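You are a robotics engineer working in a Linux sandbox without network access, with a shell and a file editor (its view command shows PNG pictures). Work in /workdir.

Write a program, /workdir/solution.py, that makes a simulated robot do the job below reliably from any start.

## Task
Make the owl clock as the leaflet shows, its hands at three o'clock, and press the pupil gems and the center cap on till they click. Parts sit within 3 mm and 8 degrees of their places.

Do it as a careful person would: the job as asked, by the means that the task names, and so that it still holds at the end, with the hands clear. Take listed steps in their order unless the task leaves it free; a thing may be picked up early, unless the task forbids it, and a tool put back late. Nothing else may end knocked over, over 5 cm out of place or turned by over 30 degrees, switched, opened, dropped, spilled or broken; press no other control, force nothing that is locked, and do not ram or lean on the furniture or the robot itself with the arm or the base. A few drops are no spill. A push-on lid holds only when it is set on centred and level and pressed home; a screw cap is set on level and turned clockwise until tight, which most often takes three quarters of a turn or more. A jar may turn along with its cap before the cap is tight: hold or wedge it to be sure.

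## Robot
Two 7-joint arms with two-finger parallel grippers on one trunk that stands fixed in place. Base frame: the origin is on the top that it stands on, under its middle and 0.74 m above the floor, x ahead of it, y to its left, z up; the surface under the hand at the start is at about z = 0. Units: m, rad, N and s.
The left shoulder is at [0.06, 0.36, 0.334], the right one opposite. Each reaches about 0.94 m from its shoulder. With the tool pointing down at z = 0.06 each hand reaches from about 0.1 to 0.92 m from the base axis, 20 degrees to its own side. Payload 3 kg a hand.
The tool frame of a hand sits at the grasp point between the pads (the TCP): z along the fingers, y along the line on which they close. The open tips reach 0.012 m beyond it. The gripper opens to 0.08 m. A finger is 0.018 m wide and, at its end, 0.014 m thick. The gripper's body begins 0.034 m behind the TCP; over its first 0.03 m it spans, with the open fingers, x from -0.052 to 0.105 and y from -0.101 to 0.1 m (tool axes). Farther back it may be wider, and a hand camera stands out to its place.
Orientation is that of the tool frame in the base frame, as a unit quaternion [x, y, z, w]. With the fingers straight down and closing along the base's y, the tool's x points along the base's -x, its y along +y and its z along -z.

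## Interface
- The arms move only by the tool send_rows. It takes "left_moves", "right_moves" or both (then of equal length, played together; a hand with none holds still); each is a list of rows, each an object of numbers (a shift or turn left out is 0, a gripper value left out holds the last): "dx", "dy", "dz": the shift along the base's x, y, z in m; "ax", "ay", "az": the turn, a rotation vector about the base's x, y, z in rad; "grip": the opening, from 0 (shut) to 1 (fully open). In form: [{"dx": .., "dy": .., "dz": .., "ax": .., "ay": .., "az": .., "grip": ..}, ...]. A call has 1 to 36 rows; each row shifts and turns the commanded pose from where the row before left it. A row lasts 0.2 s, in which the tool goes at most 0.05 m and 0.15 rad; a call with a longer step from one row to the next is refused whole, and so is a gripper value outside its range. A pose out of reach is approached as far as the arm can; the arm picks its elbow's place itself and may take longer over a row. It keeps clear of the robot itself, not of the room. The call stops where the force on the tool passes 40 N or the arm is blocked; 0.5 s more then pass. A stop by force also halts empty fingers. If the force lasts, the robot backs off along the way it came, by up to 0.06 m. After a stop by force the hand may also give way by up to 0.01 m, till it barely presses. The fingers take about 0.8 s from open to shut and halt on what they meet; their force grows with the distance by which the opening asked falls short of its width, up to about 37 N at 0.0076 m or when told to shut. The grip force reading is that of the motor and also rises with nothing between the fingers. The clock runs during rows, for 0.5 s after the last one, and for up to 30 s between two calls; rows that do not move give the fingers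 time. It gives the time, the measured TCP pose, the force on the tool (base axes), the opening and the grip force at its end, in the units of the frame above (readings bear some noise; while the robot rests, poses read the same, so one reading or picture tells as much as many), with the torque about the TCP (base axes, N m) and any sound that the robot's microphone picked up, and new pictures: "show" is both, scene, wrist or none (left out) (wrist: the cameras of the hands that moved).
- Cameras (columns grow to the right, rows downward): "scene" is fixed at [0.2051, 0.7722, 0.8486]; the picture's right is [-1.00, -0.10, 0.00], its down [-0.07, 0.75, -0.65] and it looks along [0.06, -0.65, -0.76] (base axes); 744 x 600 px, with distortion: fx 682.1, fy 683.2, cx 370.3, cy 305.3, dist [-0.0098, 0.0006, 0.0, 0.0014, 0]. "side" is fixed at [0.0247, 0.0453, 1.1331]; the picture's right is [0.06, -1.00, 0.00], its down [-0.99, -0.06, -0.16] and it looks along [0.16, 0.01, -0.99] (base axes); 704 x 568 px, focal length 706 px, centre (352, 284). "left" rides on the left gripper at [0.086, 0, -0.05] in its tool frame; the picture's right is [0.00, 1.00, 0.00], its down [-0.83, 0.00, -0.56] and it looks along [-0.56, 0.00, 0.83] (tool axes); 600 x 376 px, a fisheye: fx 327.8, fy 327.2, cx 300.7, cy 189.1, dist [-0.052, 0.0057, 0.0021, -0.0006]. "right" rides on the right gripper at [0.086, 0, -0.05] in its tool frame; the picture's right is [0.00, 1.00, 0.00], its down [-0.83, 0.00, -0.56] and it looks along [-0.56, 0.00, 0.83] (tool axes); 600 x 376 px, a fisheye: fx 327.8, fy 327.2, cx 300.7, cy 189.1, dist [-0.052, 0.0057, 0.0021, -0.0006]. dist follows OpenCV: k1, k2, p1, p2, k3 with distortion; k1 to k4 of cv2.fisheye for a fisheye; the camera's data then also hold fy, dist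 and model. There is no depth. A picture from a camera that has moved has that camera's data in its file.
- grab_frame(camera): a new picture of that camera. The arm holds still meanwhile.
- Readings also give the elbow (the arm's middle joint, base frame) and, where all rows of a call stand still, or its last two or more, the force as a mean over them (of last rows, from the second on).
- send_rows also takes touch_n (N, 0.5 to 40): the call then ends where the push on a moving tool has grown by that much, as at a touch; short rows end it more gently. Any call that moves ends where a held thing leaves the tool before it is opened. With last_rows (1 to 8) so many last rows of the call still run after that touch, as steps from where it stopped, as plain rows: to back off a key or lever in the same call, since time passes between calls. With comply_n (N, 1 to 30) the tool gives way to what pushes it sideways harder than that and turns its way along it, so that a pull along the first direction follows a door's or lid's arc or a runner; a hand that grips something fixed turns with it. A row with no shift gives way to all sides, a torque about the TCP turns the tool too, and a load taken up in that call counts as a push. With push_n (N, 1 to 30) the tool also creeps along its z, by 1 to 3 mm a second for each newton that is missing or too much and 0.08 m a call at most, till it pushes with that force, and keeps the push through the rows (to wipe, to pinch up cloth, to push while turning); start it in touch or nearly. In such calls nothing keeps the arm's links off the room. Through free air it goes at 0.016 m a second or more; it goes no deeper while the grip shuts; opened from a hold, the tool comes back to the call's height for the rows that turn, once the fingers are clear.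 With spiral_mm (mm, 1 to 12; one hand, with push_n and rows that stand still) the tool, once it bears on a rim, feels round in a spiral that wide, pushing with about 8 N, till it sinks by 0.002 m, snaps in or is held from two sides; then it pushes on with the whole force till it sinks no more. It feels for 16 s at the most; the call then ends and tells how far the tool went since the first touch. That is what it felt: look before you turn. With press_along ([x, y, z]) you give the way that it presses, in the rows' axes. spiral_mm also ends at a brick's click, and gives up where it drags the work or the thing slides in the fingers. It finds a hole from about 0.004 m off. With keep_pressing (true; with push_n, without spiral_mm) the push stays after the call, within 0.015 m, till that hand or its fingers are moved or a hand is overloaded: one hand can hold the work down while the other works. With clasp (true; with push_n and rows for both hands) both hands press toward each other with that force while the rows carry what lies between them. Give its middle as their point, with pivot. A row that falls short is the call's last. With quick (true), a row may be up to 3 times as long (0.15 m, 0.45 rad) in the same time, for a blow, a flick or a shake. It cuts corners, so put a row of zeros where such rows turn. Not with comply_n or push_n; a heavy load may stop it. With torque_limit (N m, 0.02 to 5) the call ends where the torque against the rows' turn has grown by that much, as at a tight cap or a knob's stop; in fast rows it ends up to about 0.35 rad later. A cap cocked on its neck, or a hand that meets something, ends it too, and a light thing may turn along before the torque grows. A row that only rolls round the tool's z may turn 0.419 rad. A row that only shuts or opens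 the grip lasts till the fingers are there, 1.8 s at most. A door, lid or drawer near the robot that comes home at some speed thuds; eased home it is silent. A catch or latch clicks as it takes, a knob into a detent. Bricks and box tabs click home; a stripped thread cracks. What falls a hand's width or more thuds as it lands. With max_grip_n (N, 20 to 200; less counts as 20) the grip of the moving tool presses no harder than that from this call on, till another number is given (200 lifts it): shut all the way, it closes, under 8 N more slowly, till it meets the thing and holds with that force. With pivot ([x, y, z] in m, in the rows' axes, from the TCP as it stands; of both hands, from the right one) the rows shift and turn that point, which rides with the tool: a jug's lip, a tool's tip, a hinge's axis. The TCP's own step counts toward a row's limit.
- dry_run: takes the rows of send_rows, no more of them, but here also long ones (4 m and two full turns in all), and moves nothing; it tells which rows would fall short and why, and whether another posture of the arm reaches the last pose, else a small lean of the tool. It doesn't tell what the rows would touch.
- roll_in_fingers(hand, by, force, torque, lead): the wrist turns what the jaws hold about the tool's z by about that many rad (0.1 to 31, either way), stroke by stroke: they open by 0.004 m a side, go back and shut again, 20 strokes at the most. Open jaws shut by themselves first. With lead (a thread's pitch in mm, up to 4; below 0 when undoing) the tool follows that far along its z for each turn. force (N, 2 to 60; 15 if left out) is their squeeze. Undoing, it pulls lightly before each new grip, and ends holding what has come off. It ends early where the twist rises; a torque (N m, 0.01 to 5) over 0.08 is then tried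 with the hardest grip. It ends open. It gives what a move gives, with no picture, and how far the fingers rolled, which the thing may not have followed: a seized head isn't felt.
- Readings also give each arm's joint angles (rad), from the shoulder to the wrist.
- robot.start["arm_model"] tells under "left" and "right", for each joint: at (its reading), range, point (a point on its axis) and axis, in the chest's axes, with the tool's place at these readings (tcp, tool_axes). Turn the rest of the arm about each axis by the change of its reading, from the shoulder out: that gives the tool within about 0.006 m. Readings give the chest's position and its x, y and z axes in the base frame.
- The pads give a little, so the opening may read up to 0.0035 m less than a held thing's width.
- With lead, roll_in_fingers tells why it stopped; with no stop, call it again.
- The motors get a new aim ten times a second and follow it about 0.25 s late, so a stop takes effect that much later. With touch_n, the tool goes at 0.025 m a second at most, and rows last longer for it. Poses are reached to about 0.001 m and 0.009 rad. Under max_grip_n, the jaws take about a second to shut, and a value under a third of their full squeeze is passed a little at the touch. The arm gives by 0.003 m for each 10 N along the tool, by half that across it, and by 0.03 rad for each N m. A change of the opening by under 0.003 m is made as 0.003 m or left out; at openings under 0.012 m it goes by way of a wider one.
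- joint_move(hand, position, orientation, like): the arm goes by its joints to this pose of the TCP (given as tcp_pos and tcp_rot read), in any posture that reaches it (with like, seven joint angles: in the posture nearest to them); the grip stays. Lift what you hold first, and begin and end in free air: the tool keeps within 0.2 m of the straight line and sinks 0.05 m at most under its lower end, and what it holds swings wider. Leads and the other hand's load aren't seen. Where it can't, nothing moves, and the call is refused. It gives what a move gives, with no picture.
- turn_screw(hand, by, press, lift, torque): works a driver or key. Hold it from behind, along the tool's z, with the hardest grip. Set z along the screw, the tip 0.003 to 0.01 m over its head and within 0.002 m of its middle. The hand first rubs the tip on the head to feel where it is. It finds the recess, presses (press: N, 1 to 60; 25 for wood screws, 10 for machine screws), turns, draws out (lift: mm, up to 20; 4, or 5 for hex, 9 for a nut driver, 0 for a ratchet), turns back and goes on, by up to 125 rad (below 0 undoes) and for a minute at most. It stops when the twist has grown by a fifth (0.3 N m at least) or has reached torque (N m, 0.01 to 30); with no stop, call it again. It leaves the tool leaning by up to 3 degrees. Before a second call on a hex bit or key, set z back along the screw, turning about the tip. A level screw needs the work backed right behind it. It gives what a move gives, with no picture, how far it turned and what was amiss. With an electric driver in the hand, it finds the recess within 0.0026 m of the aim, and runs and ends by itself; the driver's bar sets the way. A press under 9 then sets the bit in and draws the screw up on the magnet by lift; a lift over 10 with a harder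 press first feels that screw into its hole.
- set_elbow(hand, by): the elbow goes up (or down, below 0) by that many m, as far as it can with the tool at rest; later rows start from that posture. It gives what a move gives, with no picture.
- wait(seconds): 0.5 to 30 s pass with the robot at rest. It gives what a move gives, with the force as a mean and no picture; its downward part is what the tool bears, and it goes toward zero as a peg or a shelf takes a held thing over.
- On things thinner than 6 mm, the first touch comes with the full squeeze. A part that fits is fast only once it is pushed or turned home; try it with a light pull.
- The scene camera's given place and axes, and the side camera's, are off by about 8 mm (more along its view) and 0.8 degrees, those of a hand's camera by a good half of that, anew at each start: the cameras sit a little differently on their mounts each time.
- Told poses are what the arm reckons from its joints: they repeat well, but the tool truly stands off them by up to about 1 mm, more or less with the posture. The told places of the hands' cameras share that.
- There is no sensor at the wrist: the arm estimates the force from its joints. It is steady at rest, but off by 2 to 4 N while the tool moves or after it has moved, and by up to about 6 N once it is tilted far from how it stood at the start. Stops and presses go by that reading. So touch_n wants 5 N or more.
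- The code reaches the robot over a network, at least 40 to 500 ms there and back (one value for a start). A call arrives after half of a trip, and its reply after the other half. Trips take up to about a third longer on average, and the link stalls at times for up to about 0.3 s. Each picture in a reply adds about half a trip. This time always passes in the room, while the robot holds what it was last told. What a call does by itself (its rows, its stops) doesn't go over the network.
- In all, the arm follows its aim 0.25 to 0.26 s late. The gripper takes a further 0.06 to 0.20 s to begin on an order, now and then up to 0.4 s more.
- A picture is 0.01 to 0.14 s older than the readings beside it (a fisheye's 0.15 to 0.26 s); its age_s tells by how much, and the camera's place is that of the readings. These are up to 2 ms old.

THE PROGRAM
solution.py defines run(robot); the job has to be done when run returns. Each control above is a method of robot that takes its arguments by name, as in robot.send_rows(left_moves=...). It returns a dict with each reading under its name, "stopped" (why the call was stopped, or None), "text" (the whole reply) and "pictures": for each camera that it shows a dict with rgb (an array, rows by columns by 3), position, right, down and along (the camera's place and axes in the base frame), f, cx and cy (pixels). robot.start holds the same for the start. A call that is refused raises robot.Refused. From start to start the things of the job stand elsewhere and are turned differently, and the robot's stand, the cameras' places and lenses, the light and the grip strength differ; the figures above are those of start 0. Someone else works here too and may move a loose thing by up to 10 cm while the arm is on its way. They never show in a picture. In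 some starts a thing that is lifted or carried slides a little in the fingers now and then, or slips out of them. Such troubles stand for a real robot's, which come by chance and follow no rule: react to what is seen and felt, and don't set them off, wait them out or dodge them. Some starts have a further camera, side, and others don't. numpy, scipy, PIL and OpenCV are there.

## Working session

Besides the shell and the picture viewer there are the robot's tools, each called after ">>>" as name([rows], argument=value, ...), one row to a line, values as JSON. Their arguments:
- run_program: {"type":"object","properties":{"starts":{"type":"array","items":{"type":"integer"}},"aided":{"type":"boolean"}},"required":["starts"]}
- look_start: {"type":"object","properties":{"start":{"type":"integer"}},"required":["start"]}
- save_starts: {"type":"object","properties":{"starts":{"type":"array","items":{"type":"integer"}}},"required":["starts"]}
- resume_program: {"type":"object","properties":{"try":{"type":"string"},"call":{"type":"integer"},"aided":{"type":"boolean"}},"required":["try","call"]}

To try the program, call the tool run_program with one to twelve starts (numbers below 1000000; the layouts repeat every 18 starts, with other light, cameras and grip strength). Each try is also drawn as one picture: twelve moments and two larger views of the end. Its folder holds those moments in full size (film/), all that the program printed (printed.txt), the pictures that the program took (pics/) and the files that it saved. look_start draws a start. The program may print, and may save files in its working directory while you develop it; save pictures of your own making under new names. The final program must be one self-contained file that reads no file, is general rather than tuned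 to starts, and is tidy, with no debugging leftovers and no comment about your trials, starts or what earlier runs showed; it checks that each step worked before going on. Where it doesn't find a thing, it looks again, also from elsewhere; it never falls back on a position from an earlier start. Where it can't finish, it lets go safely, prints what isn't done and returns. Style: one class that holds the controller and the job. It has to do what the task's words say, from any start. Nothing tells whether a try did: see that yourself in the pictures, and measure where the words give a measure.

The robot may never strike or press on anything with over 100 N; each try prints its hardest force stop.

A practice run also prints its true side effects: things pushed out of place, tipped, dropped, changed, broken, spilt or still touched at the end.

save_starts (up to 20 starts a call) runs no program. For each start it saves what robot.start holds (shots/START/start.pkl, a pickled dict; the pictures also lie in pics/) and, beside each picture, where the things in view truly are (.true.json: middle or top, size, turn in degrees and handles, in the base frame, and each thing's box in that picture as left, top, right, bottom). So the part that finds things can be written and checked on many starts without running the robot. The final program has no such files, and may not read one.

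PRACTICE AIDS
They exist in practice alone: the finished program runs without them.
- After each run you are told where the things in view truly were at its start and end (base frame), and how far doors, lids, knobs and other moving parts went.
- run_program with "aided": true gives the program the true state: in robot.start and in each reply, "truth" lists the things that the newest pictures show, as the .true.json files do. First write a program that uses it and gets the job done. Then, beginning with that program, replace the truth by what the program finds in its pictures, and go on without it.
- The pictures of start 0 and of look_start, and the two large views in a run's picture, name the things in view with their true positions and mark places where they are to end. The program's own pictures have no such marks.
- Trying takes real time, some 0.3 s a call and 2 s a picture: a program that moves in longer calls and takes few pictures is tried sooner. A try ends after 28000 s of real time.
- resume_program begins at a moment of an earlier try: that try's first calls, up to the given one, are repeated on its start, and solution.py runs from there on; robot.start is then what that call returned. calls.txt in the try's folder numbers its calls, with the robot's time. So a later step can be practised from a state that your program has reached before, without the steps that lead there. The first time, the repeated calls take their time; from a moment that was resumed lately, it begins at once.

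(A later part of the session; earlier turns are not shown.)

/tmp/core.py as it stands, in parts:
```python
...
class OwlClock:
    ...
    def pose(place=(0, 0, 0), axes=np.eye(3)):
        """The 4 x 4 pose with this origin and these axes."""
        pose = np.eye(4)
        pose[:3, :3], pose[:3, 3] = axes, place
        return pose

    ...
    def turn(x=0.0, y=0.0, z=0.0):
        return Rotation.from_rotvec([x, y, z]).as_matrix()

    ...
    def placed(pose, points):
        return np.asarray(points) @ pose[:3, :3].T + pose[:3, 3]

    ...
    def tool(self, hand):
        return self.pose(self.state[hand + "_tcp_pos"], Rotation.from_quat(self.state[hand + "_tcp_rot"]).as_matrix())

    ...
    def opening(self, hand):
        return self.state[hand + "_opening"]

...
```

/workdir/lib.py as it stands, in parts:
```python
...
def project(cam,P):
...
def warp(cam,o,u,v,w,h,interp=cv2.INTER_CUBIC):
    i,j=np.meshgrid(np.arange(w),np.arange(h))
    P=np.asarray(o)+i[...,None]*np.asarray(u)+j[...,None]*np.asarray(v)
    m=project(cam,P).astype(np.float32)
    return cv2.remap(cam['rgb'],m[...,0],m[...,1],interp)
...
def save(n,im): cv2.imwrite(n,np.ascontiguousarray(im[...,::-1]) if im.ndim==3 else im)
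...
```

View /tmp/v/a.png

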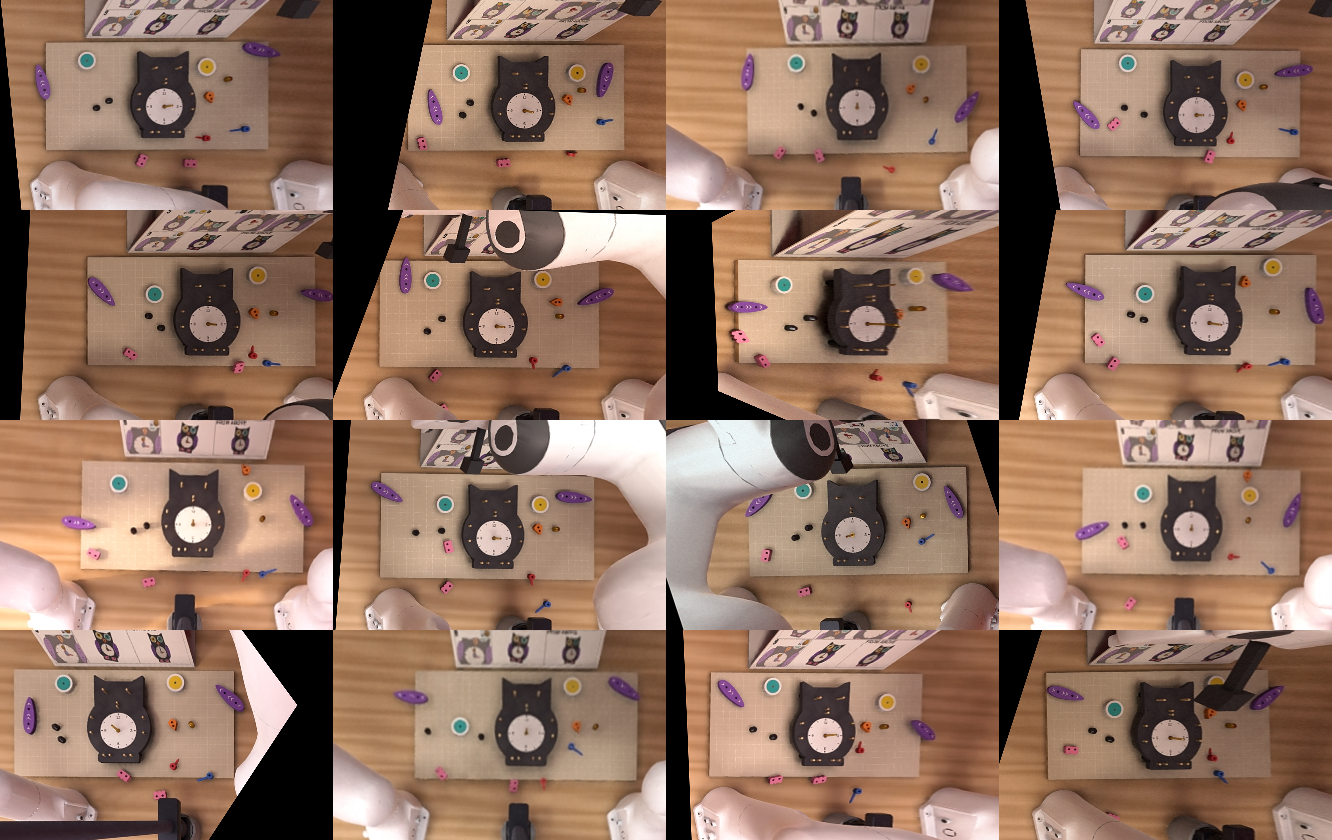

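>>> run_program(starts=[8,6,17,5,10], aided=true)

```text
start 8: the program ran to its end; ended at 238 s after 143 calls; force stops 0; side effects: none; picture: runs/007_start8/film.png
truly, at the start (base frame, m): owl clock body middle [0.325, -0.02, 0.036], turned -90.0 degrees; owl wing middle [0.297, 0.316, 0.013], turned -12.0 degrees; yellow eye disc middle [0.4, -0.195, 0.014], turned -90.0 degrees; owl foot middle [0.129, 0.107, 0.005], turned -78.0 degrees; owl wing middle [0.347, -0.338, 0.014], turned 125.0 degrees; teal eye disc middle [0.414, 0.199, 0.014], turned -63.0 degrees; owl foot middle [0.208, 0.27, 0.014], turned 65.0 degrees; owl beak middle [0.465, -0.172, 0.014], turned 128.0 degrees; hour hand middle [0.152, -0.177, 0.01], turned 71.0 degrees; minute hand middle [0.163, -0.245, 0.013], turned -153.0 degrees; pupil gem middle [0.294, 0.116, 0.016], turned -169.0 degrees; pupil gem middle [0.278, 0.154, 0.016], turned -126.0 degrees; center cap middle [0.32, -0.225, 0.016], turned -90.0 degrees; owl clock leaflet middle [0.599, -0.025, 0.133], turned -90.0 degrees; beige project board middle [0.325, -0.02, 0.005], turned -90.0 degrees
truly, at the end (base frame, m): owl clock body middle [0.325, -0.02, 0.036], turned -90.0 degrees; owl wing middle [0.297, 0.316, 0.013], turned -12.0 degrees; yellow eye disc middle [0.4, -0.195, 0.014], turned -90.0 degrees; owl foot middle [0.129, 0.107, 0.005], turned -78.0 degrees; owl wing middle [0.347, -0.338, 0.014], turned 125.0 degrees; teal eye disc middle [0.414, 0.199, 0.014], turned -63.0 degrees; owl foot middle [0.208, 0.27, 0.014], turned 65.0 degrees; owl beak middle [0.465, -0.172, 0.014], turned 128.0 degrees; hour hand middle [0.152, -0.177, 0.01], turned 71.0 degrees; minute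 hand middle [0.163, -0.245, 0.013], turned -153.0 degrees; pupil gem middle [0.294, 0.116, 0.016], turned -169.0 degrees; pupil gem middle [0.278, 0.154, 0.016], turned -126.0 degrees; center cap middle [0.32, -0.225, 0.016], turned -90.0 degrees; beige project board middle [0.325, -0.02, 0.005], turned -90.0 degrees; owl clock leaflet middle [0.599, -0.025, 0.133], turned -90.0 degrees
0.53 -0.01] True dq 0.02 None 0.5
84 dial right 0.06 [0.76 0.06 0.2  2.72 0.25 0.33 1.72] True dq 0.16 None 1.1
90 dial right 0.06 [ 1.07  0.02 -0.01  2.54 -0.34  0.79 -0.67] True dq 0.20 None 1.2
94 owl wing right 0.0 [ 0.05 -0.02  0.01  2.77  0.03  0.74  0.04] True dq 0.29 None 0.8
98 owl wing right 0.63 [ 0.17 -0.06 -0.05  2.94 -0.39  0.42 -0.51] True dq 0.19 None 0.6
103 minute hand right 0.67 [ 0.93 -0.1  -0.02  2.95 -0.07  0.9  -0.03] True dq 0.05 None 0.9
116 refused it found no way there; nothing moved
116 refused it found no way there; nothing moved
116 refused it found no way there; nothing moved
116 minute hand left 3.67 [ 0.49  0.95  0.96  1.81 -0.73  0.95  1.46] False dq 1.58 None 4.2
116 minute hand NO VIEW 1
119 center cap left 0.06 [ 1.01  0.62  0.15  1.77 -0.1   0.86  0.21] True dq 0.02 None 0.8
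125 center cap left 0.06 [ 1.07  0.61  0.09  1.85 -0.08  0.68 -0.79] True dq 0.01 None 1.0
130 yellow eye disc left 0.05 [ 0.97  0.65  0.06  1.72 -0.05  0.88  0.05] True dq 0.02 None 1.1
134 yellow eye disc left 0.06 [0.89 0.72 0.08 1.66 0.14 0.89 0.86] True dq 0.01 None 0.8
139 hour hand left 0.08 [1.08 0.44 0.22 2.14 0.37 0.71 0.98] True dq 0.01 None 1.0
146 hour hand left 0.26 [ 0.74  0.46  0.56  2.35 -0.9   0.3  -2.3 ] True dq 0.03 None 1.6
154 owl beak left 0.05 [0.87 0.69 0.05 1.64 0.01 0.9  0.4 ] True dq 0.00 None 1.7
159 owl beak left 0.07 [0.92 0.68 0.   1.73 0.   0.73 1.42] True dq 0.01 None 0.7
164 owl foot left 0.05 [0.96 0.1  0.09 2.7  0.38 0.9  0.23] True dq 0.06 None 1.1
170 owl foot left 1.14 [ 1.9  -0.07 -0.59  2.99 -0.48  0.4  -0.32] True dq 0.13 None 1.1
177 pupil gem left 0.02 [0.68 0.08 0.08 2.62 0.12 0.78 0.16] True dq 0.06 None 1.8
181 pupil gem left 0.03 [ 0.7   0.05  0.15  2.76 -0.27  0.5  -0.4 ] True dq 0.06 None 0.5
186 pupil gem left 0.02 [ 0.66 -0.    0.05  2.74  0.11  0.75  0.12] True dq 0.01 None 0.9
190 pupil gem left 0.43 [ 0.71 -0.03  0.09  2.89 -0.29  0.46 -0.43] True dq 0.00 None 0.6
194 teal eye disc left 0.01 [ 0.32  0.06  0.11  2.7  -0.03  0.49 -0.05] True dq 0.19 None 0.8
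199 teal eye disc left 0.01 [ 0.42  0.1  -0.    2.75 -0.    0.29  0.92] True dq 0.03 None 0.8
204 owl foot left 0.41 [ 0.44 -0.06  0.09  2.89  0.03  0.92  0.01] True dq 0.04 None 1.1
217 owl foot right 1.92 [ 1.1   0.57  0.22  2.04 -0.13  0.36 -3.39] True dq 0.06 None 3.5
228 owl wing right 0.1 [1.03 0.93 0.15 1.24 0.22 1.14 1.02] True dq 0.00 None 2.3
236 owl wing right 0.19 [ 0.91  0.75  0.35  1.74 -0.45  0.52 -2.87] True dq 0.04 None 1.7

start 6: the program ran to its end; ended at 230 s after 142 calls; force stops 0; side effects: none; picture: runs/007_start6/film.png
truly, at the start (base frame, m): owl clock body middle [0.325, -0.02, 0.036], turned -90.0 degrees; owl wing middle [0.337, 0.29, 0.014], turned 0.0 degrees; yellow eye disc middle [0.435, -0.222, 0.014], turned -13.0 degrees; owl foot middle [0.247, 0.315, 0.012], turned -162.0 degrees; owl wing middle [0.416, -0.35, 0.014], turned -26.0 degrees; teal eye disc middle [0.405, 0.186, 0.014], turned 83.0 degrees; owl foot middle [0.174, 0.247, 0.014], turned 30.0 degrees; owl beak middle [0.319, -0.171, 0.014], turned -70.0 degrees; hour hand middle [0.127, -0.138, 0.005], turned -124.0 degrees; minute hand middle [0.08, -0.247, 0.005], turned 117.0 degrees; pupil gem middle [0.305, 0.099, 0.016], turned -19.0 degrees; pupil gem middle [0.274, 0.159, 0.016], turned 126.0 degrees; center cap middle [0.336, -0.233, 0.016], turned -49.0 degrees; owl clock leaflet middle [0.595, -0.02, 0.133], turned -90.0 degrees
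truly, at the end (base frame, m): owl clock body middle [0.325, -0.02, 0.036], turned -90.0 degrees; owl wing middle [0.337, 0.29, 0.014], turned 0.0 degrees; yellow eye disc middle [0.435, -0.222, 0.014], turned -13.0 degrees; owl foot middle [0.247, 0.315, 0.012], turned -162.0 degrees; owl wing middle [0.416, -0.35, 0.014], turned -26.0 degrees; teal eye disc middle [0.405, 0.186, 0.014], turned 83.0 degrees; owl foot middle [0.174, 0.247, 0.014], turned 30.0 degrees; owl beak middle [0.319, -0.171, 0.014], turned -70.0 degrees; hour hand middle [0.127, -0.138, 0.005], turned -124.0 degrees; minute hand middle [0.08, -0.247, 0.005], turned 117.0 degrees; pupil gem middle [0.305, 0.099, 0.016], turned -19.0 degrees; pupil gem middle [0.274, 0.159, 0.016], turned 126.0 degrees; center cap middle [0.336, -0.233, 0.016], turned -49.0 degrees; beige project board middle [0.325, -0.02, 0.005], turned -90.0 degrees
 -0.12] True dq 0.01 None 0.7
65 survey right 1.62 [ 1.86 -0.26 -0.46  2.7  -0.15  0.23 -3.18] True dq 0.05 None 1.7
73 dial right 0.03 [0.79 0.03 0.1  2.45 0.23 0.97 0.43] True dq 0.02 None 1.5
76 dial right 0.03 [ 0.88  0.11  0.09  2.6  -0.03  0.53 -0.01] True dq 0.08 None 0.5
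81 dial right 0.06 [0.75 0.06 0.2  2.72 0.25 0.33 1.72] True dq 0.11 None 0.9
87 dial right 0.06 [ 1.07  0.02 -0.01  2.54 -0.34  0.79 -0.67] True dq 0.24 None 1.1
92 owl wing right 0.05 [ 0.03 -0.01  0.    2.8   0.01  0.45  0.02] True dq 0.26 None 0.8
95 owl wing right 0.02 [ 0.18  0.09 -0.09  2.74 -0.34  0.47 -0.6 ] True dq 0.12 None 0.7
109 minute hand left 2.62 [0.69 0.64 0.71 2.15 0.5  0.39 1.31] True dq 0.03 None 4.3
110 minute hand NO VIEW 0
117 center cap left 0.06 [ 1.08  0.65  0.05  1.71 -0.03  0.88  0.15] True dq 0.01 None 2.0
122 center cap left 0.07 [ 1.11  0.65  0.03  1.79 -0.03  0.7  -0.84] True dq 0.04 None 0.8
127 yellow eye disc left 0.06 [ 0.93  0.77  0.09  1.51 -0.08  0.97  0.04] True dq 0.01 None 1.2
131 yellow eye disc left 0.07 [ 1.    0.75 -0.    1.61  0.    0.78  1.  ] True dq 0.00 None 0.8
136 owl beak left 0.05 [ 0.97  0.5   0.15  1.99 -0.09  0.76  0.17] True dq 0.01 None 1.0
140 owl beak left 0.06 [0.86 0.57 0.21 1.95 0.09 0.74 0.97] True dq 0.01 None 0.6
145 hour hand left 0.07 [1.04 0.43 0.3  2.16 0.18 0.82 0.68] True dq 0.01 None 1.0
154 hour hand left 0.55 [ 0.54  0.52  0.82  2.34 -0.76  0.56 -2.92] True dq 0.02 None 1.9
164 pupil gem left 0.02 [0.62 0.13 0.15 2.56 0.1  0.8  0.18] True dq 0.02 None 2.6
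167 pupil gem left 0.04 [ 0.93  0.1  -0.07  2.7  -0.23  0.52 -0.43] True dq 0.04 None 0.6
172 pupil gem left 0.02 [ 0.67 -0.01  0.04  2.76  0.11  0.74  0.12] True dq 0.13 None 0.9
176 pupil gem left 0.5 [ 0.71 -0.04  0.1   2.91 -0.29  0.45 -0.43] True dq 0.12 None 0.5
180 teal eye disc left 0.01 [ 0.47  0.05 -0.    2.7  -0.01  0.48 -0.03] True dq 0.17 None 0.8
184 teal eye disc left 0.02 [0.46 0.1  0.   2.76 0.   0.28 0.96] True dq 0.05 None 0.7
190 owl foot left 0.6 [ 0.8  -0.09  0.08  2.93 -0.08  0.9  -0.06] True dq 0.10 None 1.0
204 owl foot right 2.57 [1.18 0.6  0.15 1.9  0.17 0.71 1.18] True dq 0.01 None 4.4
209 owl wing right 0.08 [1.07 0.78 0.1  1.5  0.03 0.91 1.12] True dq 0.01 None 1.1
213 owl wing right 0.07 [ 1.07  0.8   0.12  1.53 -0.12  0.82 -0.06] True dq 0.02 None 0.8
219 owl foot right 0.12 [0.93 1.02 0.28 1.16 0.31 1.27 0.98] True dq 0.00 None 1.0
228 owl foot right 0.95 [ 0.87  0.75  0.43  1.78 -0.33  0.52 -3.53] True dq 0.06 None 2.1

start 17: the program ran to its end; ended at 243 s after 145 calls; force stops 0; side effects: none; picture: runs/007_start17/film.png
truly, at the start (base frame, m): owl clock body middle [0.325, 0.08, 0.036], turned -90.0 degrees; owl wing middle [0.359, 0.411, 0.013], turned 13.0 degrees; yellow eye disc middle [0.431, -0.114, 0.014], turned -14.0 degrees; owl foot middle [0.082, 0.186, 0.005], turned 98.0 degrees; owl wing middle [0.384, -0.218, 0.014], turned -62.0 degrees; teal eye disc middle [0.4, 0.255, 0.014], turned -90.0 degrees; owl foot middle [0.251, 0.33, 0.014], turned -52.0 degrees; owl beak middle [0.319, -0.071, 0.014], turned -70.0 degrees; hour hand middle [0.229, -0.076, 0.014], turned -21.0 degrees; minute hand middle [0.279, -0.269, 0.006], turned 170.0 degrees; pupil gem middle [0.31, 0.225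, 0.016], turned -90.0 degrees; pupil gem middle [0.31, 0.28, 0.016], turned -90.0 degrees; center cap middle [0.32, -0.125, 0.016], turned -90.0 degrees; owl clock leaflet middle [0.595, 0.08, 0.133], turned -90.0 degrees; beige project board middle [0.325, 0.08, 0.005], turned -90.0 degrees
truly, at the end (base frame, m): owl clock body middle [0.325, 0.08, 0.036], turned -90.0 degrees; owl wing middle [0.359, 0.411, 0.013], turned 13.0 degrees; yellow eye disc middle [0.431, -0.114, 0.014], turned -14.0 degrees; owl foot middle [0.082, 0.186, 0.005], turned 98.0 degrees; owl wing middle [0.384, -0.218, 0.014], turned -62.0 degrees; teal eye disc middle [0.4, 0.255, 0.014], turned -90.0 degrees; owl foot middle [0.251, 0.33, 0.014], turned -52.0 degrees; owl beak middle [0.319, -0.071, 0.014], turned -70.0 degrees; hour hand middle [0.229, -0.076, 0.014], turned -21.0 degrees; minute hand middle [0.279, -0.269, 0.006], turned 170.0 degrees; pupil gem middle [0.31, 0.225, 0.016], turned -90.0 degrees; pupil gem middle [0.31, 0.28, 0.016], turned -90.0 degrees; center cap middle [0.32, -0.125, 0.016], turned -90.0 degrees; beige project board middle [0.325, 0.08, 0.005], turned -90.0 degrees; owl clock leaflet middle [0.595, 0.08, 0.133], turned -90.0 degrees
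q 0.02 None 2.2
75 dial right 0.04 [0.92 0.24 0.08 2.17 0.24 1.02 0.55] True dq 0.00 None 1.7
79 dial right 0.04 [ 0.97  0.3   0.12  2.31 -0.04  0.64  0.11] True dq 0.01 None 0.6
84 dial right 0.11 [0.75 0.24 0.28 2.49 0.62 0.35 1.44] True dq 0.00 None 1.0
90 dial right 0.06 [ 1.23  0.24 -0.07  2.23 -0.26  0.89 -0.65] True dq 0.05 None 1.1
94 minute hand right 0.01 [ 0.39  0.11  0.04  2.69 -0.05  0.95 -0.02] True dq 0.01 None 0.8
109 minute hand left 1.08 [ 1.06  0.84  0.19  1.46 -0.07  1.04  0.44] True dq 0.01 None 4.0
115 owl wing left 0.06 [ 0.96  0.67  0.11  1.68 -0.02  0.88  0.56] True dq 0.02 None 1.0
120 owl wing left 0.06 [ 1.06  0.67  0.    1.75 -0.    0.72 -0.44] True dq 0.02 None 0.9
125 center cap left 0.04 [0.98 0.4  0.09 2.16 0.03 0.67 0.54] True dq 0.01 None 1.4
130 center cap left 0.04 [ 0.95  0.42  0.12  2.21 -0.1   0.52 -0.35] True dq 0.00 None 0.7
134 yellow eye disc left 0.04 [ 0.83  0.52  0.08  1.94 -0.07  0.78 -0.04] True dq 0.01 None 0.9
139 yellow eye disc left 0.05 [ 0.89  0.53  0.02  2.02 -0.01  0.6   0.91] True dq 0.02 None 0.7
144 hour hand left 0.04 [ 1.05  0.23  0.14  2.44 -0.02  0.57  0.21] True dq 0.01 None 1.1
149 hour hand left 0.05 [ 1.01  0.26  0.17  2.5  -0.12  0.39 -0.71] True dq 0.01 None 0.7
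154 owl beak left 0.03 [ 0.91  0.3   0.11  2.32 -0.05  0.62  0.07] True dq 0.02 None 1.0
158 owl beak left 0.04 [0.86 0.37 0.11 2.27 0.21 0.63 0.79] True dq 0.01 None 0.6
164 owl foot left 0.84 [ 1.01 -0.09  0.07  2.98  0.45  0.82  0.18] True dq 0.10 None 0.9
178 owl foot right 2.42 [ 1.57  0.43 -0.03  2.22  0.03  0.49  0.41] True dq 0.00 None 3.7
184 pupil gem right 0.06 [ 1.12  0.6   0.06  1.79 -0.09  0.84 -0.27] True dq 0.01 None 1.3
188 pupil gem right 0.06 [ 1.04  0.61  0.13  1.87 -0.12  0.67  0.74] True dq 0.01 None 0.7
193 teal eye disc right 0.07 [ 0.98  0.79  0.1   1.47 -0.02  0.97  0.56] True dq 0.01 None 1.0
198 teal eye disc right 0.07 [ 1.07  0.78 -0.    1.55 -0.    0.81 -0.43] True dq 0.03 None 1.1
204 pupil gem right 0.09 [1.03 0.82 0.09 1.41 0.28 1.08 0.94] True dq 0.00 None 1.3
209 pupil gem right 0.12 [ 0.84  0.79  0.43  1.62 -0.42  0.82 -0.16] True dq 0.01 None 0.9
214 owl foot right 0.13 [0.96 1.09 0.27 1.03 0.3  1.33 1.  ] True dq 0.03 None 1.2
225 owl foot right 1.49 [ 0.95  0.77  0.36  1.72 -0.25  0.54 -3.59] True dq 0.06 None 2.2
230 owl wing right 0.18 [ 1.16  0.89  0.01  1.59 -0.35  0.07 -2.77] True dq 0.03 None 1.0
241 owl wing right 0.9 [ 1.23  1.22 -0.17  0.79  0.38  1.05  2.01] True dq 0.04 None 2.3

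start 5: the program ran to its end; ended at 218 s after 154 calls; force stops 0; side effects: none; picture: runs/007_start5/film.png
truly, at the start (base frame, m): owl clock body middle [0.325, 0.08, 0.036], turned -90.0 degrees; owl wing middle [0.439, 0.335, 0.014], turned 89.0 degrees; yellow eye disc middle [0.429, -0.072, 0.014], turned 125.0 degrees; owl foot middle [0.035, 0.223, 0.005], turned -54.0 degrees; owl wing middle [0.377, -0.233, 0.014], turned -157.0 degrees; teal eye disc middle [0.424, 0.256, 0.014], turned -7.0 degrees; owl foot middle [0.138, 0.24, 0.005], turned -41.0 degrees; owl beak middle [0.362, -0.114, 0.014], turned 178.0 degrees; hour hand middle [0.178, -0.049, 0.014], turned 102.0 degrees; minute hand middle [0.153, -0.135, 0.01], turned 50.0 degrees; pupil gem middle [0.31, 0.225, 0.016], turned -90.0 degrees; pupil gem middle [0.272, 0.269, 0.016], turned 77.0 degrees; center cap middle [0.32, -0.125, 0.016], turned -90.0 degrees; owl clock leaflet middle [0.596, 0.064, 0.133], turned -90.0 degrees; beige project board middle [0.325, 0.08, 0.005], turned -90.0 degrees
truly, at the end (base frame, m): owl clock body middle [0.352, 0.127, 0.036], turned -92.0 degrees; owl wing middle [0.439, 0.335, 0.014], turned 89.0 degrees; yellow eye disc middle [0.429, -0.072, 0.014], turned 125.0 degrees; owl foot middle [0.035, 0.223, 0.005], turned -54.0 degrees; owl wing middle [0.377, -0.233, 0.014], turned -157.0 degrees; teal eye disc middle [0.424, 0.256, 0.014], turned -7.0 degrees; owl foot middle [0.138, 0.24, 0.005], turned -41.0 degrees; owl beak middle [0.362, -0.114, 0.014], turned 178.0 degrees; hour hand middle [0.178, -0.049, 0.014], turned 102.0 degrees; minute hand middle [0.153, -0.135, 0.01], turned 50.0 degrees; pupil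 gem middle [0.31, 0.225, 0.016], turned -90.0 degrees; pupil gem middle [0.272, 0.269, 0.016], turned 77.0 degrees; center cap middle [0.32, -0.125, 0.016], turned -90.0 degrees; beige project board middle [0.325, 0.08, 0.005], turned -90.0 degrees; owl clock leaflet middle [0.596, 0.064, 0.133], turned -90.0 degrees
04 [0.85 0.07 0.11 2.73 0.31 0.92 0.19] True dq 0.14 None 0.8
100 minute hand left 1.06 [1.27 0.41 0.07 2.2  0.11 0.7  0.45] True dq 0.03 None 3.9
104 center cap left 0.04 [ 0.91  0.41  0.17  2.14 -0.09  0.7   0.14] True dq 0.01 None 0.7
108 center cap left 0.05 [ 1.05  0.41  0.03  2.21 -0.02  0.52 -0.9 ] True dq 0.04 None 0.8
112 owl beak left 0.04 [ 0.9   0.43  0.1   2.1  -0.07  0.71  0.05] True dq 0.02 None 1.1
116 owl beak left 0.05 [0.81 0.5  0.14 2.04 0.14 0.72 0.82] True dq 0.01 None 0.8
120 yellow eye disc left 0.03 [ 0.76  0.44  0.1   2.08 -0.01  0.71  0.36] True dq 0.01 None 0.8
123 yellow eye disc left 0.03 [ 0.78  0.46  0.08  2.14 -0.07  0.54 -0.59] True dq 0.03 None 0.7
128 hour hand left 0.04 [1.13 0.14 0.15 2.58 0.01 0.52 0.27] True dq 0.07 None 1.0
131 hour hand left 0.07 [1.07 0.2  0.16 2.57 0.35 0.47 0.9 ] True dq 0.04 None 0.5
142 refused it found no way there; nothing moved
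142 refused it found no way there; nothing moved
142 refused it found no way there; nothing moved
142 owl foot right 1.93 [0.65 0.63 0.82 2.27 0.51 0.28 1.34] False dq 1.45 None 3.6
150 owl foot left 3.72 [ 0.2  -0.52  1.45  2.99  0.89  1.12 -0.29] True dq 0.06 None 2.3
158 refused it found no way there; nothing moved
160 refused it found no way there; nothing moved
160 refused it found no way there; nothing moved
160 owl foot right 3.2 [ 1.53  0.51  0.08  2.08 -0.08  0.55  0.46] False dq 0.80 None 3.6
160 owl foot NO VIEW 1
164 pupil gem right 0.06 [ 1.1   0.6   0.08  1.8  -0.11  0.84 -0.26] True dq 0.03 None 1.0
167 pupil gem right 0.06 [ 1.08  0.6   0.09  1.87 -0.09  0.67  0.72] True dq 0.01 None 0.7
171 owl foot right 0.17 [0.81 0.58 0.49 2.09 0.69 0.54 1.11] True dq 0.01 None 0.8
180 refused it found no way there; nothing moved
180 refused it found no way there; nothing moved
180 refused it found no way there; nothing moved
180 owl foot right 2.2 [ 1.42  0.49  0.02  2.2  -0.11  0.25 -2.95] False dq 0.36 None 2.9
180 owl foot NO VIEW 1
187 teal eye disc right 0.07 [ 0.94  0.84  0.12  1.39 -0.05  1.01  0.55] True dq 0.01 None 1.5
191 teal eye disc right 0.07 [ 1.04  0.82 -0.    1.48  0.    0.84 -0.46] True dq 0.00 None 0.7
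196 pupil gem right 0.08 [0.96 0.75 0.22 1.57 0.2  0.99 1.02] True dq 0.01 None 1.3
204 pupil gem right 0.15 [ 1.08  0.59  0.15  1.98 -0.21  0.38 -2.99] True dq 0.01 None 1.9
213 owl wing right 0.12 [1.04 1.2  0.04 0.72 0.06 1.27 1.03] True dq 0.07 None 2.7
216 owl wing right 0.1 [ 1.07  1.16  0.01  0.85 -0.01  1.13  0.07] True dq 0.06 None 0.7

start 10: the program ran to its end; ended at 216 s after 144 calls; force stops 0; side effects: none; picture: runs/007_start10/film.png
truly, at the start (base frame, m): owl clock body middle [0.325, -0.02, 0.036], turned -90.0 degrees; owl wing middle [0.387, 0.273, 0.014], turned -132.0 degrees; yellow eye disc middle [0.441, -0.219, 0.014], turned -166.0 degrees; owl foot middle [0.115, 0.147, 0.005], turned -76.0 degrees; owl wing middle [0.38, -0.31, 0.014], turned 116.0 degrees; teal eye disc middle [0.422, 0.136, 0.014], turned -128.0 degrees; owl foot middle [0.23, 0.254, 0.014], turned 167.0 degrees; owl beak middle [0.319, -0.17, 0.014], turned -70.0 degrees; hour hand middle [0.061, -0.168, 0.005], turned 103.0 degrees; minute hand middle [0.272, -0.229, 0.014], turned -150.0 degrees; pupil gem middle [0.31, 0.125, 0.016], turned -90.0 degrees; pupil gem middle [0.281, 0.165, 0.016], turned 28.0 degrees; center cap middle [0.34, -0.219, 0.016], turned -94.0 degrees; owl clock leaflet middle [0.595, -0.02, 0.133], turned -90.0 degrees; beige project board middle [0.325, -0.02, 0.005], turned -90.0 degrees
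truly, at the end (base frame, m): owl clock body middle [0.325, -0.02, 0.036], turned -90.0 degrees; owl wing middle [0.387, 0.273, 0.014], turned -132.0 degrees; yellow eye disc middle [0.441, -0.219, 0.014], turned -166.0 degrees; owl foot middle [0.115, 0.147, 0.005], turned -76.0 degrees; owl wing middle [0.38, -0.31, 0.014], turned 116.0 degrees; teal eye disc middle [0.422, 0.136, 0.014], turned -128.0 degrees; owl foot middle [0.23, 0.254, 0.014], turned 167.0 degrees; owl beak middle [0.374, -0.161, 0.014], turned -70.0 degrees; hour hand middle [0.061, -0.168, 0.005], turned 103.0 degrees; minute hand middle [0.272, -0.229, 0.014], turned -150.0 degrees; pupil gem middle [0.31, 0.125, 0.016], turned -90.0 degrees; pupil gem middle [0.281, 0.165, 0.016], turned 28.0 degrees; center cap middle [0.34, -0.219, 0.016], turned -94.0 degrees; beige project board middle [0.325, -0.02, 0.005], turned -90.0 degrees; owl clock leaflet middle [0.595, -0.02, 0.133], turned -90.0 degrees
 0.23 -3.18] True dq 0.02 None 1.7
68 dial right 0.03 [0.79 0.03 0.1  2.45 0.23 0.97 0.43] True dq 0.34 None 1.6
71 dial right 0.03 [ 0.88  0.11  0.09  2.6  -0.03  0.53 -0.01] True dq 0.02 None 0.5
75 dial right 0.06 [0.75 0.06 0.2  2.72 0.25 0.33 1.72] True dq 0.00 None 0.9
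81 dial right 0.06 [ 1.07  0.02 -0.01  2.54 -0.34  0.79 -0.67] True dq 0.34 None 1.1
84 owl wing right 0.0 [ 0.17  0.06  0.04  2.67 -0.15  0.76 -0.17] True dq 0.12 None 0.6
87 owl wing right 0.08 [ 0.16  0.03 -0.05  2.8   0.25  0.48  0.38] True dq 0.07 None 0.6
91 minute hand right 0.01 [0.46 0.11 0.07 2.65 0.01 0.99 0.02] True dq 0.03 None 0.7
103 minute hand left 1.06 [ 1.11  0.59  0.12  1.91 -0.11  0.65  0.19] True dq 0.02 None 3.9
107 yellow eye disc left 0.06 [ 0.99  0.77 -0.    1.5  -0.    0.97 -0.01] True dq 0.02 None 0.8
111 yellow eye disc left 0.07 [ 0.95  0.75  0.05  1.6  -0.05  0.79 -0.98] True dq 0.03 None 0.7
116 center cap left 0.05 [ 1.03  0.62  0.1   1.76 -0.06  0.86  0.15] True dq 0.01 None 1.0
119 center cap left 0.06 [ 1.12  0.62 -0.    1.84 -0.    0.68 -0.88] True dq 0.04 None 0.8
124 owl beak left 0.05 [ 1.02  0.5   0.09  1.99 -0.05  0.76  0.14] True dq 0.01 None 1.0
128 owl beak left 0.05 [ 1.01  0.5   0.11  2.06 -0.09  0.58 -0.82] True dq 0.01 None 0.7
135 hour hand left 0.36 [0.58 0.62 0.77 2.19 0.26 0.68 1.07] True dq 0.01 None 2.0
142 hour hand left 2.46 [ 0.66  0.54  0.78  2.37 -1.13  0.36 -2.3 ] True dq 0.01 None 1.8
150 pupil gem left 0.02 [0.61 0.1  0.11 2.6  0.09 0.79 0.14] True dq 0.05 None 1.9
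153 pupil gem left 0.03 [ 0.71  0.06  0.09  2.75 -0.28  0.5  -0.44] True dq 0.13 None 0.5
157 teal eye disc left 0.01 [0.55 0.14 0.   2.58 0.01 0.52 0.04] True dq 0.02 None 0.8
161 teal eye disc left 0.02 [ 0.56  0.17 -0.    2.64  0.    0.33 -0.94] True dq 0.05 None 0.7
166 owl foot left 0.22 [0.95 0.02 0.09 2.83 0.39 0.86 0.2 ] True dq 0.20 None 0.9
176 owl foot right 1.35 [ 0.57  0.48  0.72  2.44 -1.02  0.26 -2.6 ] True dq 0.03 None 2.3
184 pupil gem right 0.05 [ 1.06  0.45  0.11  2.07 -0.05  0.73  0.2 ] True dq 0.02 None 2.0
188 pupil gem right 0.05 [ 1.09  0.45  0.08  2.14 -0.07  0.55 -0.78] True dq 0.03 None 0.7
194 owl foot right 0.1 [0.88 0.6  0.35 1.93 0.27 0.63 1.46] True dq 0.01 None 1.3
203 owl foot right 0.16 [ 1.21  0.53  0.08  2.09 -0.09  0.32 -3.13] True dq 0.06 None 2.1
211 owl wing right 0.07 [ 0.99  0.84  0.13  1.39 -0.1   1.03  0.15] True dq 0.01 None 2.0
214 owl wing right 0.07 [ 1.06  0.81  0.05  1.5  -0.05  0.83 -0.88] True dq 0.02 None 0.7
```

```bash
cd /workdir
cat dev/cal.py | head -70; python3 - <<'E'
from lib import *
import json
S,T=pickle.load(open('runs/007_start10/shots.pkl','rb'))
print(S[20]['truth'][:2])
print({k:v for k,v in S[20]['cam'].items() if k!='rgb'})
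E
```

```text
import sys; sys.path.insert(0,'/workdir')
from lib import *
from scipy.optimize import least_squares
S=pickle.load(open('runs/002_start0/shots.pkl','rb'))
V=[S[i]['cam'] for i in range(4,22)]
ang=np.arange(12)*np.pi/6
def ticks(r1=0.046,r2=0.046):
    r=np.where(np.arange(12)%3==0,r1,r2)
    return np.c_[r*np.cos(ang),r*np.sin(ang),0*r]
def detect(cam,c,yaw,win):
    out=[]
    px=0.0002
    # recentre on dial
    for k,t in enumerate(ticks()):
        R=rz(yaw+ang[k]); P=c+rz(yaw)@t
        n=int(win/px)+20
        im=warp(cam,P-R@[n*px,n*px,0],R[:,0]*px,R[:,1]*px,2*n+1,2*n+1).astype(np.float32).mean(2)
        T=np.ones((41,33),np.float32); 
        w=5 if k%3==0 else 2
        T[20-w:21+w,16-11:17+11]=0; T=cv2.GaussianBlur(T,(0,0),2)
        m=cv2.matchTemplate(im,T,cv2.TM_CCOEFF_NORMED)
        _,v,_,(i,j)=cv2.minMaxLoc(m)
        if v<0.75 or i in(0,m.shape[1]-1) or j in (0,m.shape[0]-1): continue
        di=0.5*(m[j,i-1]-m[j,i+1])/(m[j,i-1]-2*v+m[j,i+1]); dj=0.5*(m[j-1,i]-m[j+1,i])/(m[j-1,i]-2*v+m[j+1,i])
        Q=P+R@[(i+di+16-n)*px,(j+dj+20-n)*px,0]
        uv=project(cam,Q)
        if 5<uv[0]<595 and 5<uv[1]<370: out.append((k,uv))
    return out
x=np.r_[np.zeros(6),0.293,0.08,0.036,0,0.046,0.046]
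for it,win in enumerate([0.005,0.003,0.002]):
    obs=[detect(corrected(v,x),x[6:9],x[9],win) for v in V]
    def res(x,sep=False):
        T=x[6:9]+ticks(x[10],x[11])@rz(x[9]).T
        r=[(project(corrected(v,x),T[[k for k,_ in o]])-np.array([u for _,u in o])).ravel() if o else np.zeros(0) for v,o in zip(V,obs)]
        return r if sep else np.concatenate(r)
    s=least_squares(res,x,loss='soft_l1',x_scale=0.001); x=s.x
    print([len(o) for o in obs]); print(np.round(x*1e3,2),np.std(s.fun))
print(np.round(np.sqrt(np.diag(np.linalg.inv(s.jac.T@s.jac)))*1e3*np.std(s.fun),3))
# per view offsets
T=x[6:9]+ticks(x[10],x[11])@rz(x[9]).T
for v,o in zip(V,obs):
    if len(o)<5: continue
    c=corrected(v,x)
    f=lambda d:(project(c,T[[k for k,_ in o]]+d)-np.array([u for _,u in o])).ravel()
    q=least_squares(f,np.zeros(3),x_scale=1e-3)
    print(len(o),np.round(q.x*1e3,2),np.round(np.std(q.fun),2))
np.save('/tmp/x0.npy',x)
C=[]
for v,o in zip(V,obs):
    c=corrected(v,x)
    if len(o)>=10:
        f=lambda d:(project(c,T[[k for k,_ in o]]+d)-np.array([u for _,u in o])).ravel()
        q=least_squares(f,np.zeros(3),x_scale=1e-3); c['position']=c['position']-q.x
    c['position']=c['position']-x[6:9]
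    c['n']=len(o)
    C.append(c)
pickle.dump(C,open('/tmp/bodycams.pkl','wb'))
[{'name': 'owl clock body', 'centre': [0.325, -0.02, 0.036], 'size': [0.183, 0.251, 0.053], 'yaw': -90.0, 'tilt': 0, 'foot_top_z': [0.009, 0.062]}, {'name': 'owl wing', 'centre': [0.387, 0.273, 0.014], 'size': [0.033, 0.108, 0.009], 'yaw': -132.0, 'tilt': 0, 'foot_top_z': [0.009, 0.018]}]
{'position': array([ 0.2966, -0.1512,  0.1652]), 'right': array([ 8.427e-01,  5.382e-01, -7.000e-04]), 'down': array([ 0.4736, -0.7408,  0.4762]), 'along': array([ 0.2558, -0.4017, -0.8793]), 'f': 327.8, 'cx': 300.7, 'cy': 189.1, 'fy': 327.2, 'dist': array([-0.052 ,  0.0057,  0.0021, -0.0006]), 'model': 'fisheye', 'age_s': 0.203}
```

```bash
cd /workdir; python3 - <<'E'
from lib import *
rows=[]
names=['owl foot','owl beak','hour hand','minute hand','pupil gem','center cap','yellow eye disc']
for run in ['007_start10','007_start6','007_start8','007_start17']:
    S,T=pickle.load(open(f'runs/{run}/shots.pkl','rb'))
    row=[]
    for n in names:
        best=None
        for s in S:
            if s['tag']!=n: continue
            for t in s['truth']:
                if t['name']==n:
                    p=project(s['cam'],t['centre']); d=np.linalg.norm(np.array(t['centre'])-s['cam']['position'])+np.linalg.norm(p-[300,188])*0.001
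                    if best is None or d<best[0]: best=(d,s,t,p)
        d,s,t,p=best
        k=2.6 if 'disc' not in n and 'minute' not in n else 1.5
        M=np.array([[k,0,95-k*p[0]],[0,k,95-k*p[1]]])
        row.append(cv2.warpAffine(s['cam']['rgb'],M,(190,190),flags=cv2.INTER_CUBIC))
    rows.append(np.hstack(row))
save('/tmp/v/a.png',np.vstack(rows))
E
```

```text
(no output)
```

View /tmp/v/a.png

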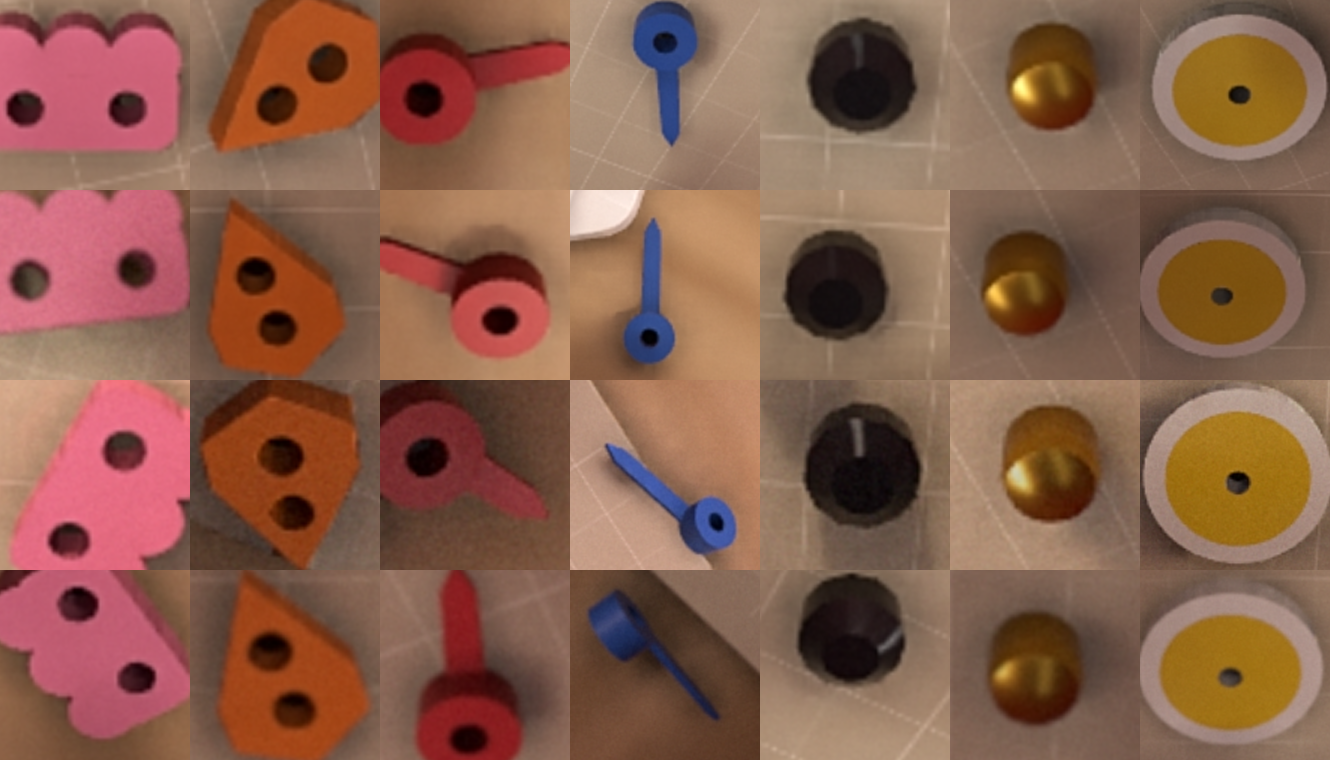

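```bash
cd /workdir; python3 - <<'E'
from lib import *
for run in ['007_start5','007_start10']:
    S,T=pickle.load(open(f'runs/{run}/shots.pkl','rb'))
    last={}
    for i,s in enumerate(S):
        for t in s['truth']:
            if t['name'] in('owl clock body','owl beak'):
                if t['name'] in last and last[t['name']][1]!=t['centre']: print(run,t['name'],last[t['name']],i,s['tag'],s['tool'][:3,3].round(2),t['centre'],[ (x['tag'],x['tool'][:3,3].round(2).tolist()) for x in S[i-2:i]])
                last[t['name']]=(i,t['centre'])
E
cat > src/70_see.py <<'E'

    # ------------------------------------------------------------------ pictures

    def snap(self, hand):
        """A picture from a hand's camera, once the arm has settled."""
        self.state = self.robot.wait(seconds=0.5)
        return self.picture(self.robot.grab_frame(camera=hand)["pictures"][hand], hand, self.tool(hand), self.opening(hand))

    def picture(self, told, hand, tool, opening):
        axes = Rotation.from_matrix(np.array([told["right"], told["down"], told["along"]]).T).as_matrix()
        return Record(rgb=told["rgb"], hand=hand, tool=tool, opening=opening, told=self.pose(told["position"], axes),
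                      focal=np.array([told["f"], told["fy"]]), middle=np.array([told["cx"], told["cy"]]),
                      bend=np.r_[told["dist"][::-1], 1.0])

    def camera(self, picture):
        """The camera's pose, put right by what is known of its mount."""
        mount = self.mount[picture.hand]
        return picture.told @ self.pose(mount[:3], self.turn(*mount[3:]))

    def project(self, picture, points):
        camera = self.camera(picture)
        local = (points - camera[:3, 3]) @ camera[:3, :3]
        radius = np.hypot(local[..., 0], local[..., 1]) + 1e-12
        angle = np.minimum(np.arctan2(radius, local[..., 2]), 1.7)
        return local[..., :2] * (angle * np.polyval(picture.bend, angle ** 2) / radius)[..., None] * picture.focal + picture.middle

    def rays(self, picture, pixels):
        """Unit directions, in base axes, in which the camera sees these pixels."""
        flat = (pixels - picture.middle) / picture.focal
        angle = bent = np.linalg.norm(flat, axis=-1, keepdims=True) + 1e-12
        for _ in range(6):
            angle = bent / np.polyval(picture.bend, angle ** 2)
        return np.concatenate([flat / bent * np.sin(angle), np.cos(angle)], -1) @ self.camera(picture)[:3, :3].T

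    @staticmethod
    def sample(image, pixels):
        return cv2.remap(image, pixels.astype(np.float32), None, cv2.INTER_LINEAR)

    def hulls(self, picture, solids, pose):
        """The outline of each convex solid: its corners in space and in the picture."""
        for solid in solids:
            corners = self.placed(pose, solid)
            pixels = self.project(picture, corners)
            order = cv2.convexHull(pixels.astype(np.float32), returnPoints=False)[:, 0]
            yield corners[order], pixels[order]

    def shadow(self, picture, solids, pose, margin=0):
        """The pixels that these solids cover, with a margin in pixels."""
        mask = np.zeros(picture.rgb.shape[:2], np.uint8)
        for _, pixels in self.hulls(picture, solids, pose):
            outline = np.round(8 * pixels).astype(np.int32)
            cv2.fillConvexPoly(mask, outline, 1, shift=3)
            if margin:
                cv2.polylines(mask, [outline], True, 1, 2 * margin, shift=3)
        return mask
E
cat > dev/own.py <<'E'
# rectified views of the owl from the calibrated start-0 data
import sys; sys.path[:0]=['/workdir']
from lib import *
import os
if not os.path.exists('/tmp/bodycams.pkl'): os.system('python3 dev/cal.py >/dev/null')
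C=pickle.load(open('/tmp/bodycams.pkl','rb'))
print(np.load('/tmp/x0.npy').round(4))
ims=[]
for c in C:
    im=warp(c,[0.17,0.11,0],[0,-0.00025,0],[-0.00025,0,0],880,1100).astype(np.float32); im[im.sum(2)==0]=np.nan; ims.append(im)
m=np.nanmedian(np.array(ims),0); m=(255*(np.nan_to_num(m)/255)**0.6).astype(np.uint8).copy()
for k in range(-100,171,10):
    y=int((170-k)*4); cv2.line(m,(0,y),(12 if k%50 else 880,y),(0,255,0),1); cv2.putText(m,str(k),(14,y+4),0,0.4,(0,90,255),1)
for k in range(-100,101,10):
    x=int((110-k)*4); cv2.line(m,(x,0),(x,12 if k%50 else 1100),(0,255,0),1); cv2.putText(m,str(k),(x-10,24),0,0.35,(0,90,255),1)
save('/tmp/v/a.png',m)
E
python3 dev/own.py 2>/dev/null
```

```text
007_start5 owl clock body (3, [0.325, 0.08, 0.036]) 4 dial [0.3  0.1  0.11] [0.352, 0.127, 0.036] [('survey', [0.12, -0.12, 0.26]), ('dial', [0.33, 0.07, 0.17])]
007_start10 owl beak (16, [0.319, -0.17, 0.014]) 17 minute hand [ 0.27 -0.23  0.09] [0.374, -0.161, 0.014] [('owl wing', [0.39, -0.32, 0.09]), ('minute hand', [0.31, -0.21, 0.09])]
[-5.000e-04 -1.700e-03 -6.700e-03 -5.000e-04 -2.000e-04 -2.300e-03
  2.904e-01  8.060e-02  3.400e-02  1.000e-04  4.760e-02  4.760e-02]
```

View /tmp/v/a.png

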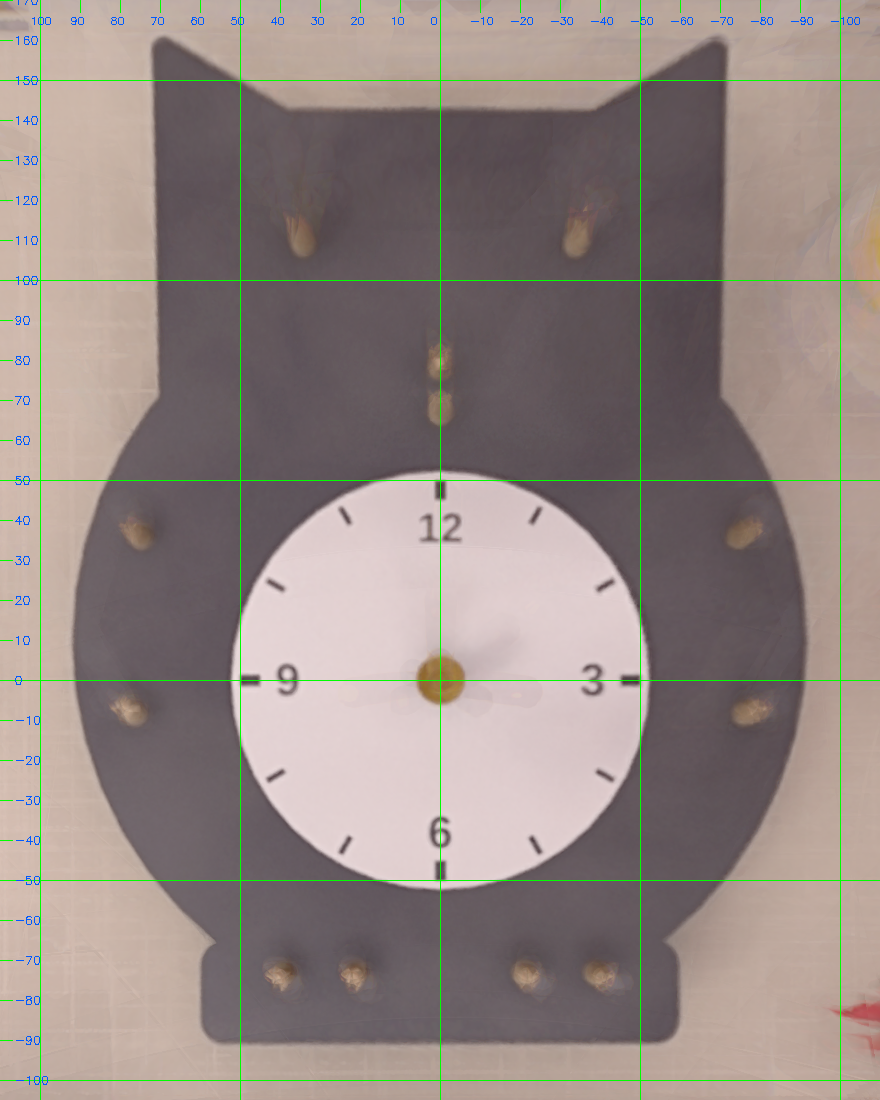

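```bash
cd /workdir; python3 - <<'E'
from lib import *
C=pickle.load(open('/tmp/bodycams.pkl','rb'))
print([(i,(c['position']*1e3).round().tolist()) for i,c in enumerate(C)])
o=np.argsort([c['position'][2] for c in C])
a=C[o[0]]['rgb']; b=C[o[1]]['rgb']
S,T=pickle.load(open('runs/007_start8/shots.pkl','rb'))
g=[s['cam']['rgb'] for s in S if s['tag']=='pupil gem']
im=np.vstack([np.hstack([a,b]),np.hstack([g[0],g[1]])])
save('/tmp/v/a.png',(255*(im/255)**0.7).astype(np.uint8))
E
```

```text
[(0, [-33.0, -1.0, 222.0]), (1, [-85.0, -0.0, 143.0]), (2, [-12.0, -48.0, 222.0]), (3, [-57.0, -68.0, 143.0]), (4, [37.0, -67.0, 223.0]), (5, [13.0, -95.0, 144.0]), (6, [-12.0, 49.0, 221.0]), (7, [-57.0, 68.0, 143.0]), (8, [36.0, 67.0, 223.0]), (9, [12.0, 95.0, 144.0]), (10, [33.0, -0.0, 102.0]), (11, [60.0, 1.0, 126.0]), (12, [-67.0, -1.0, 100.0]), (13, [-39.0, -0.0, 128.0]), (14, [-128.0, 1.0, 101.0]), (15, [-99.0, -0.0, 127.0]), (16, [-57.0, 69.0, 102.0]), (17, [-29.0, 70.0, 127.0])]
```

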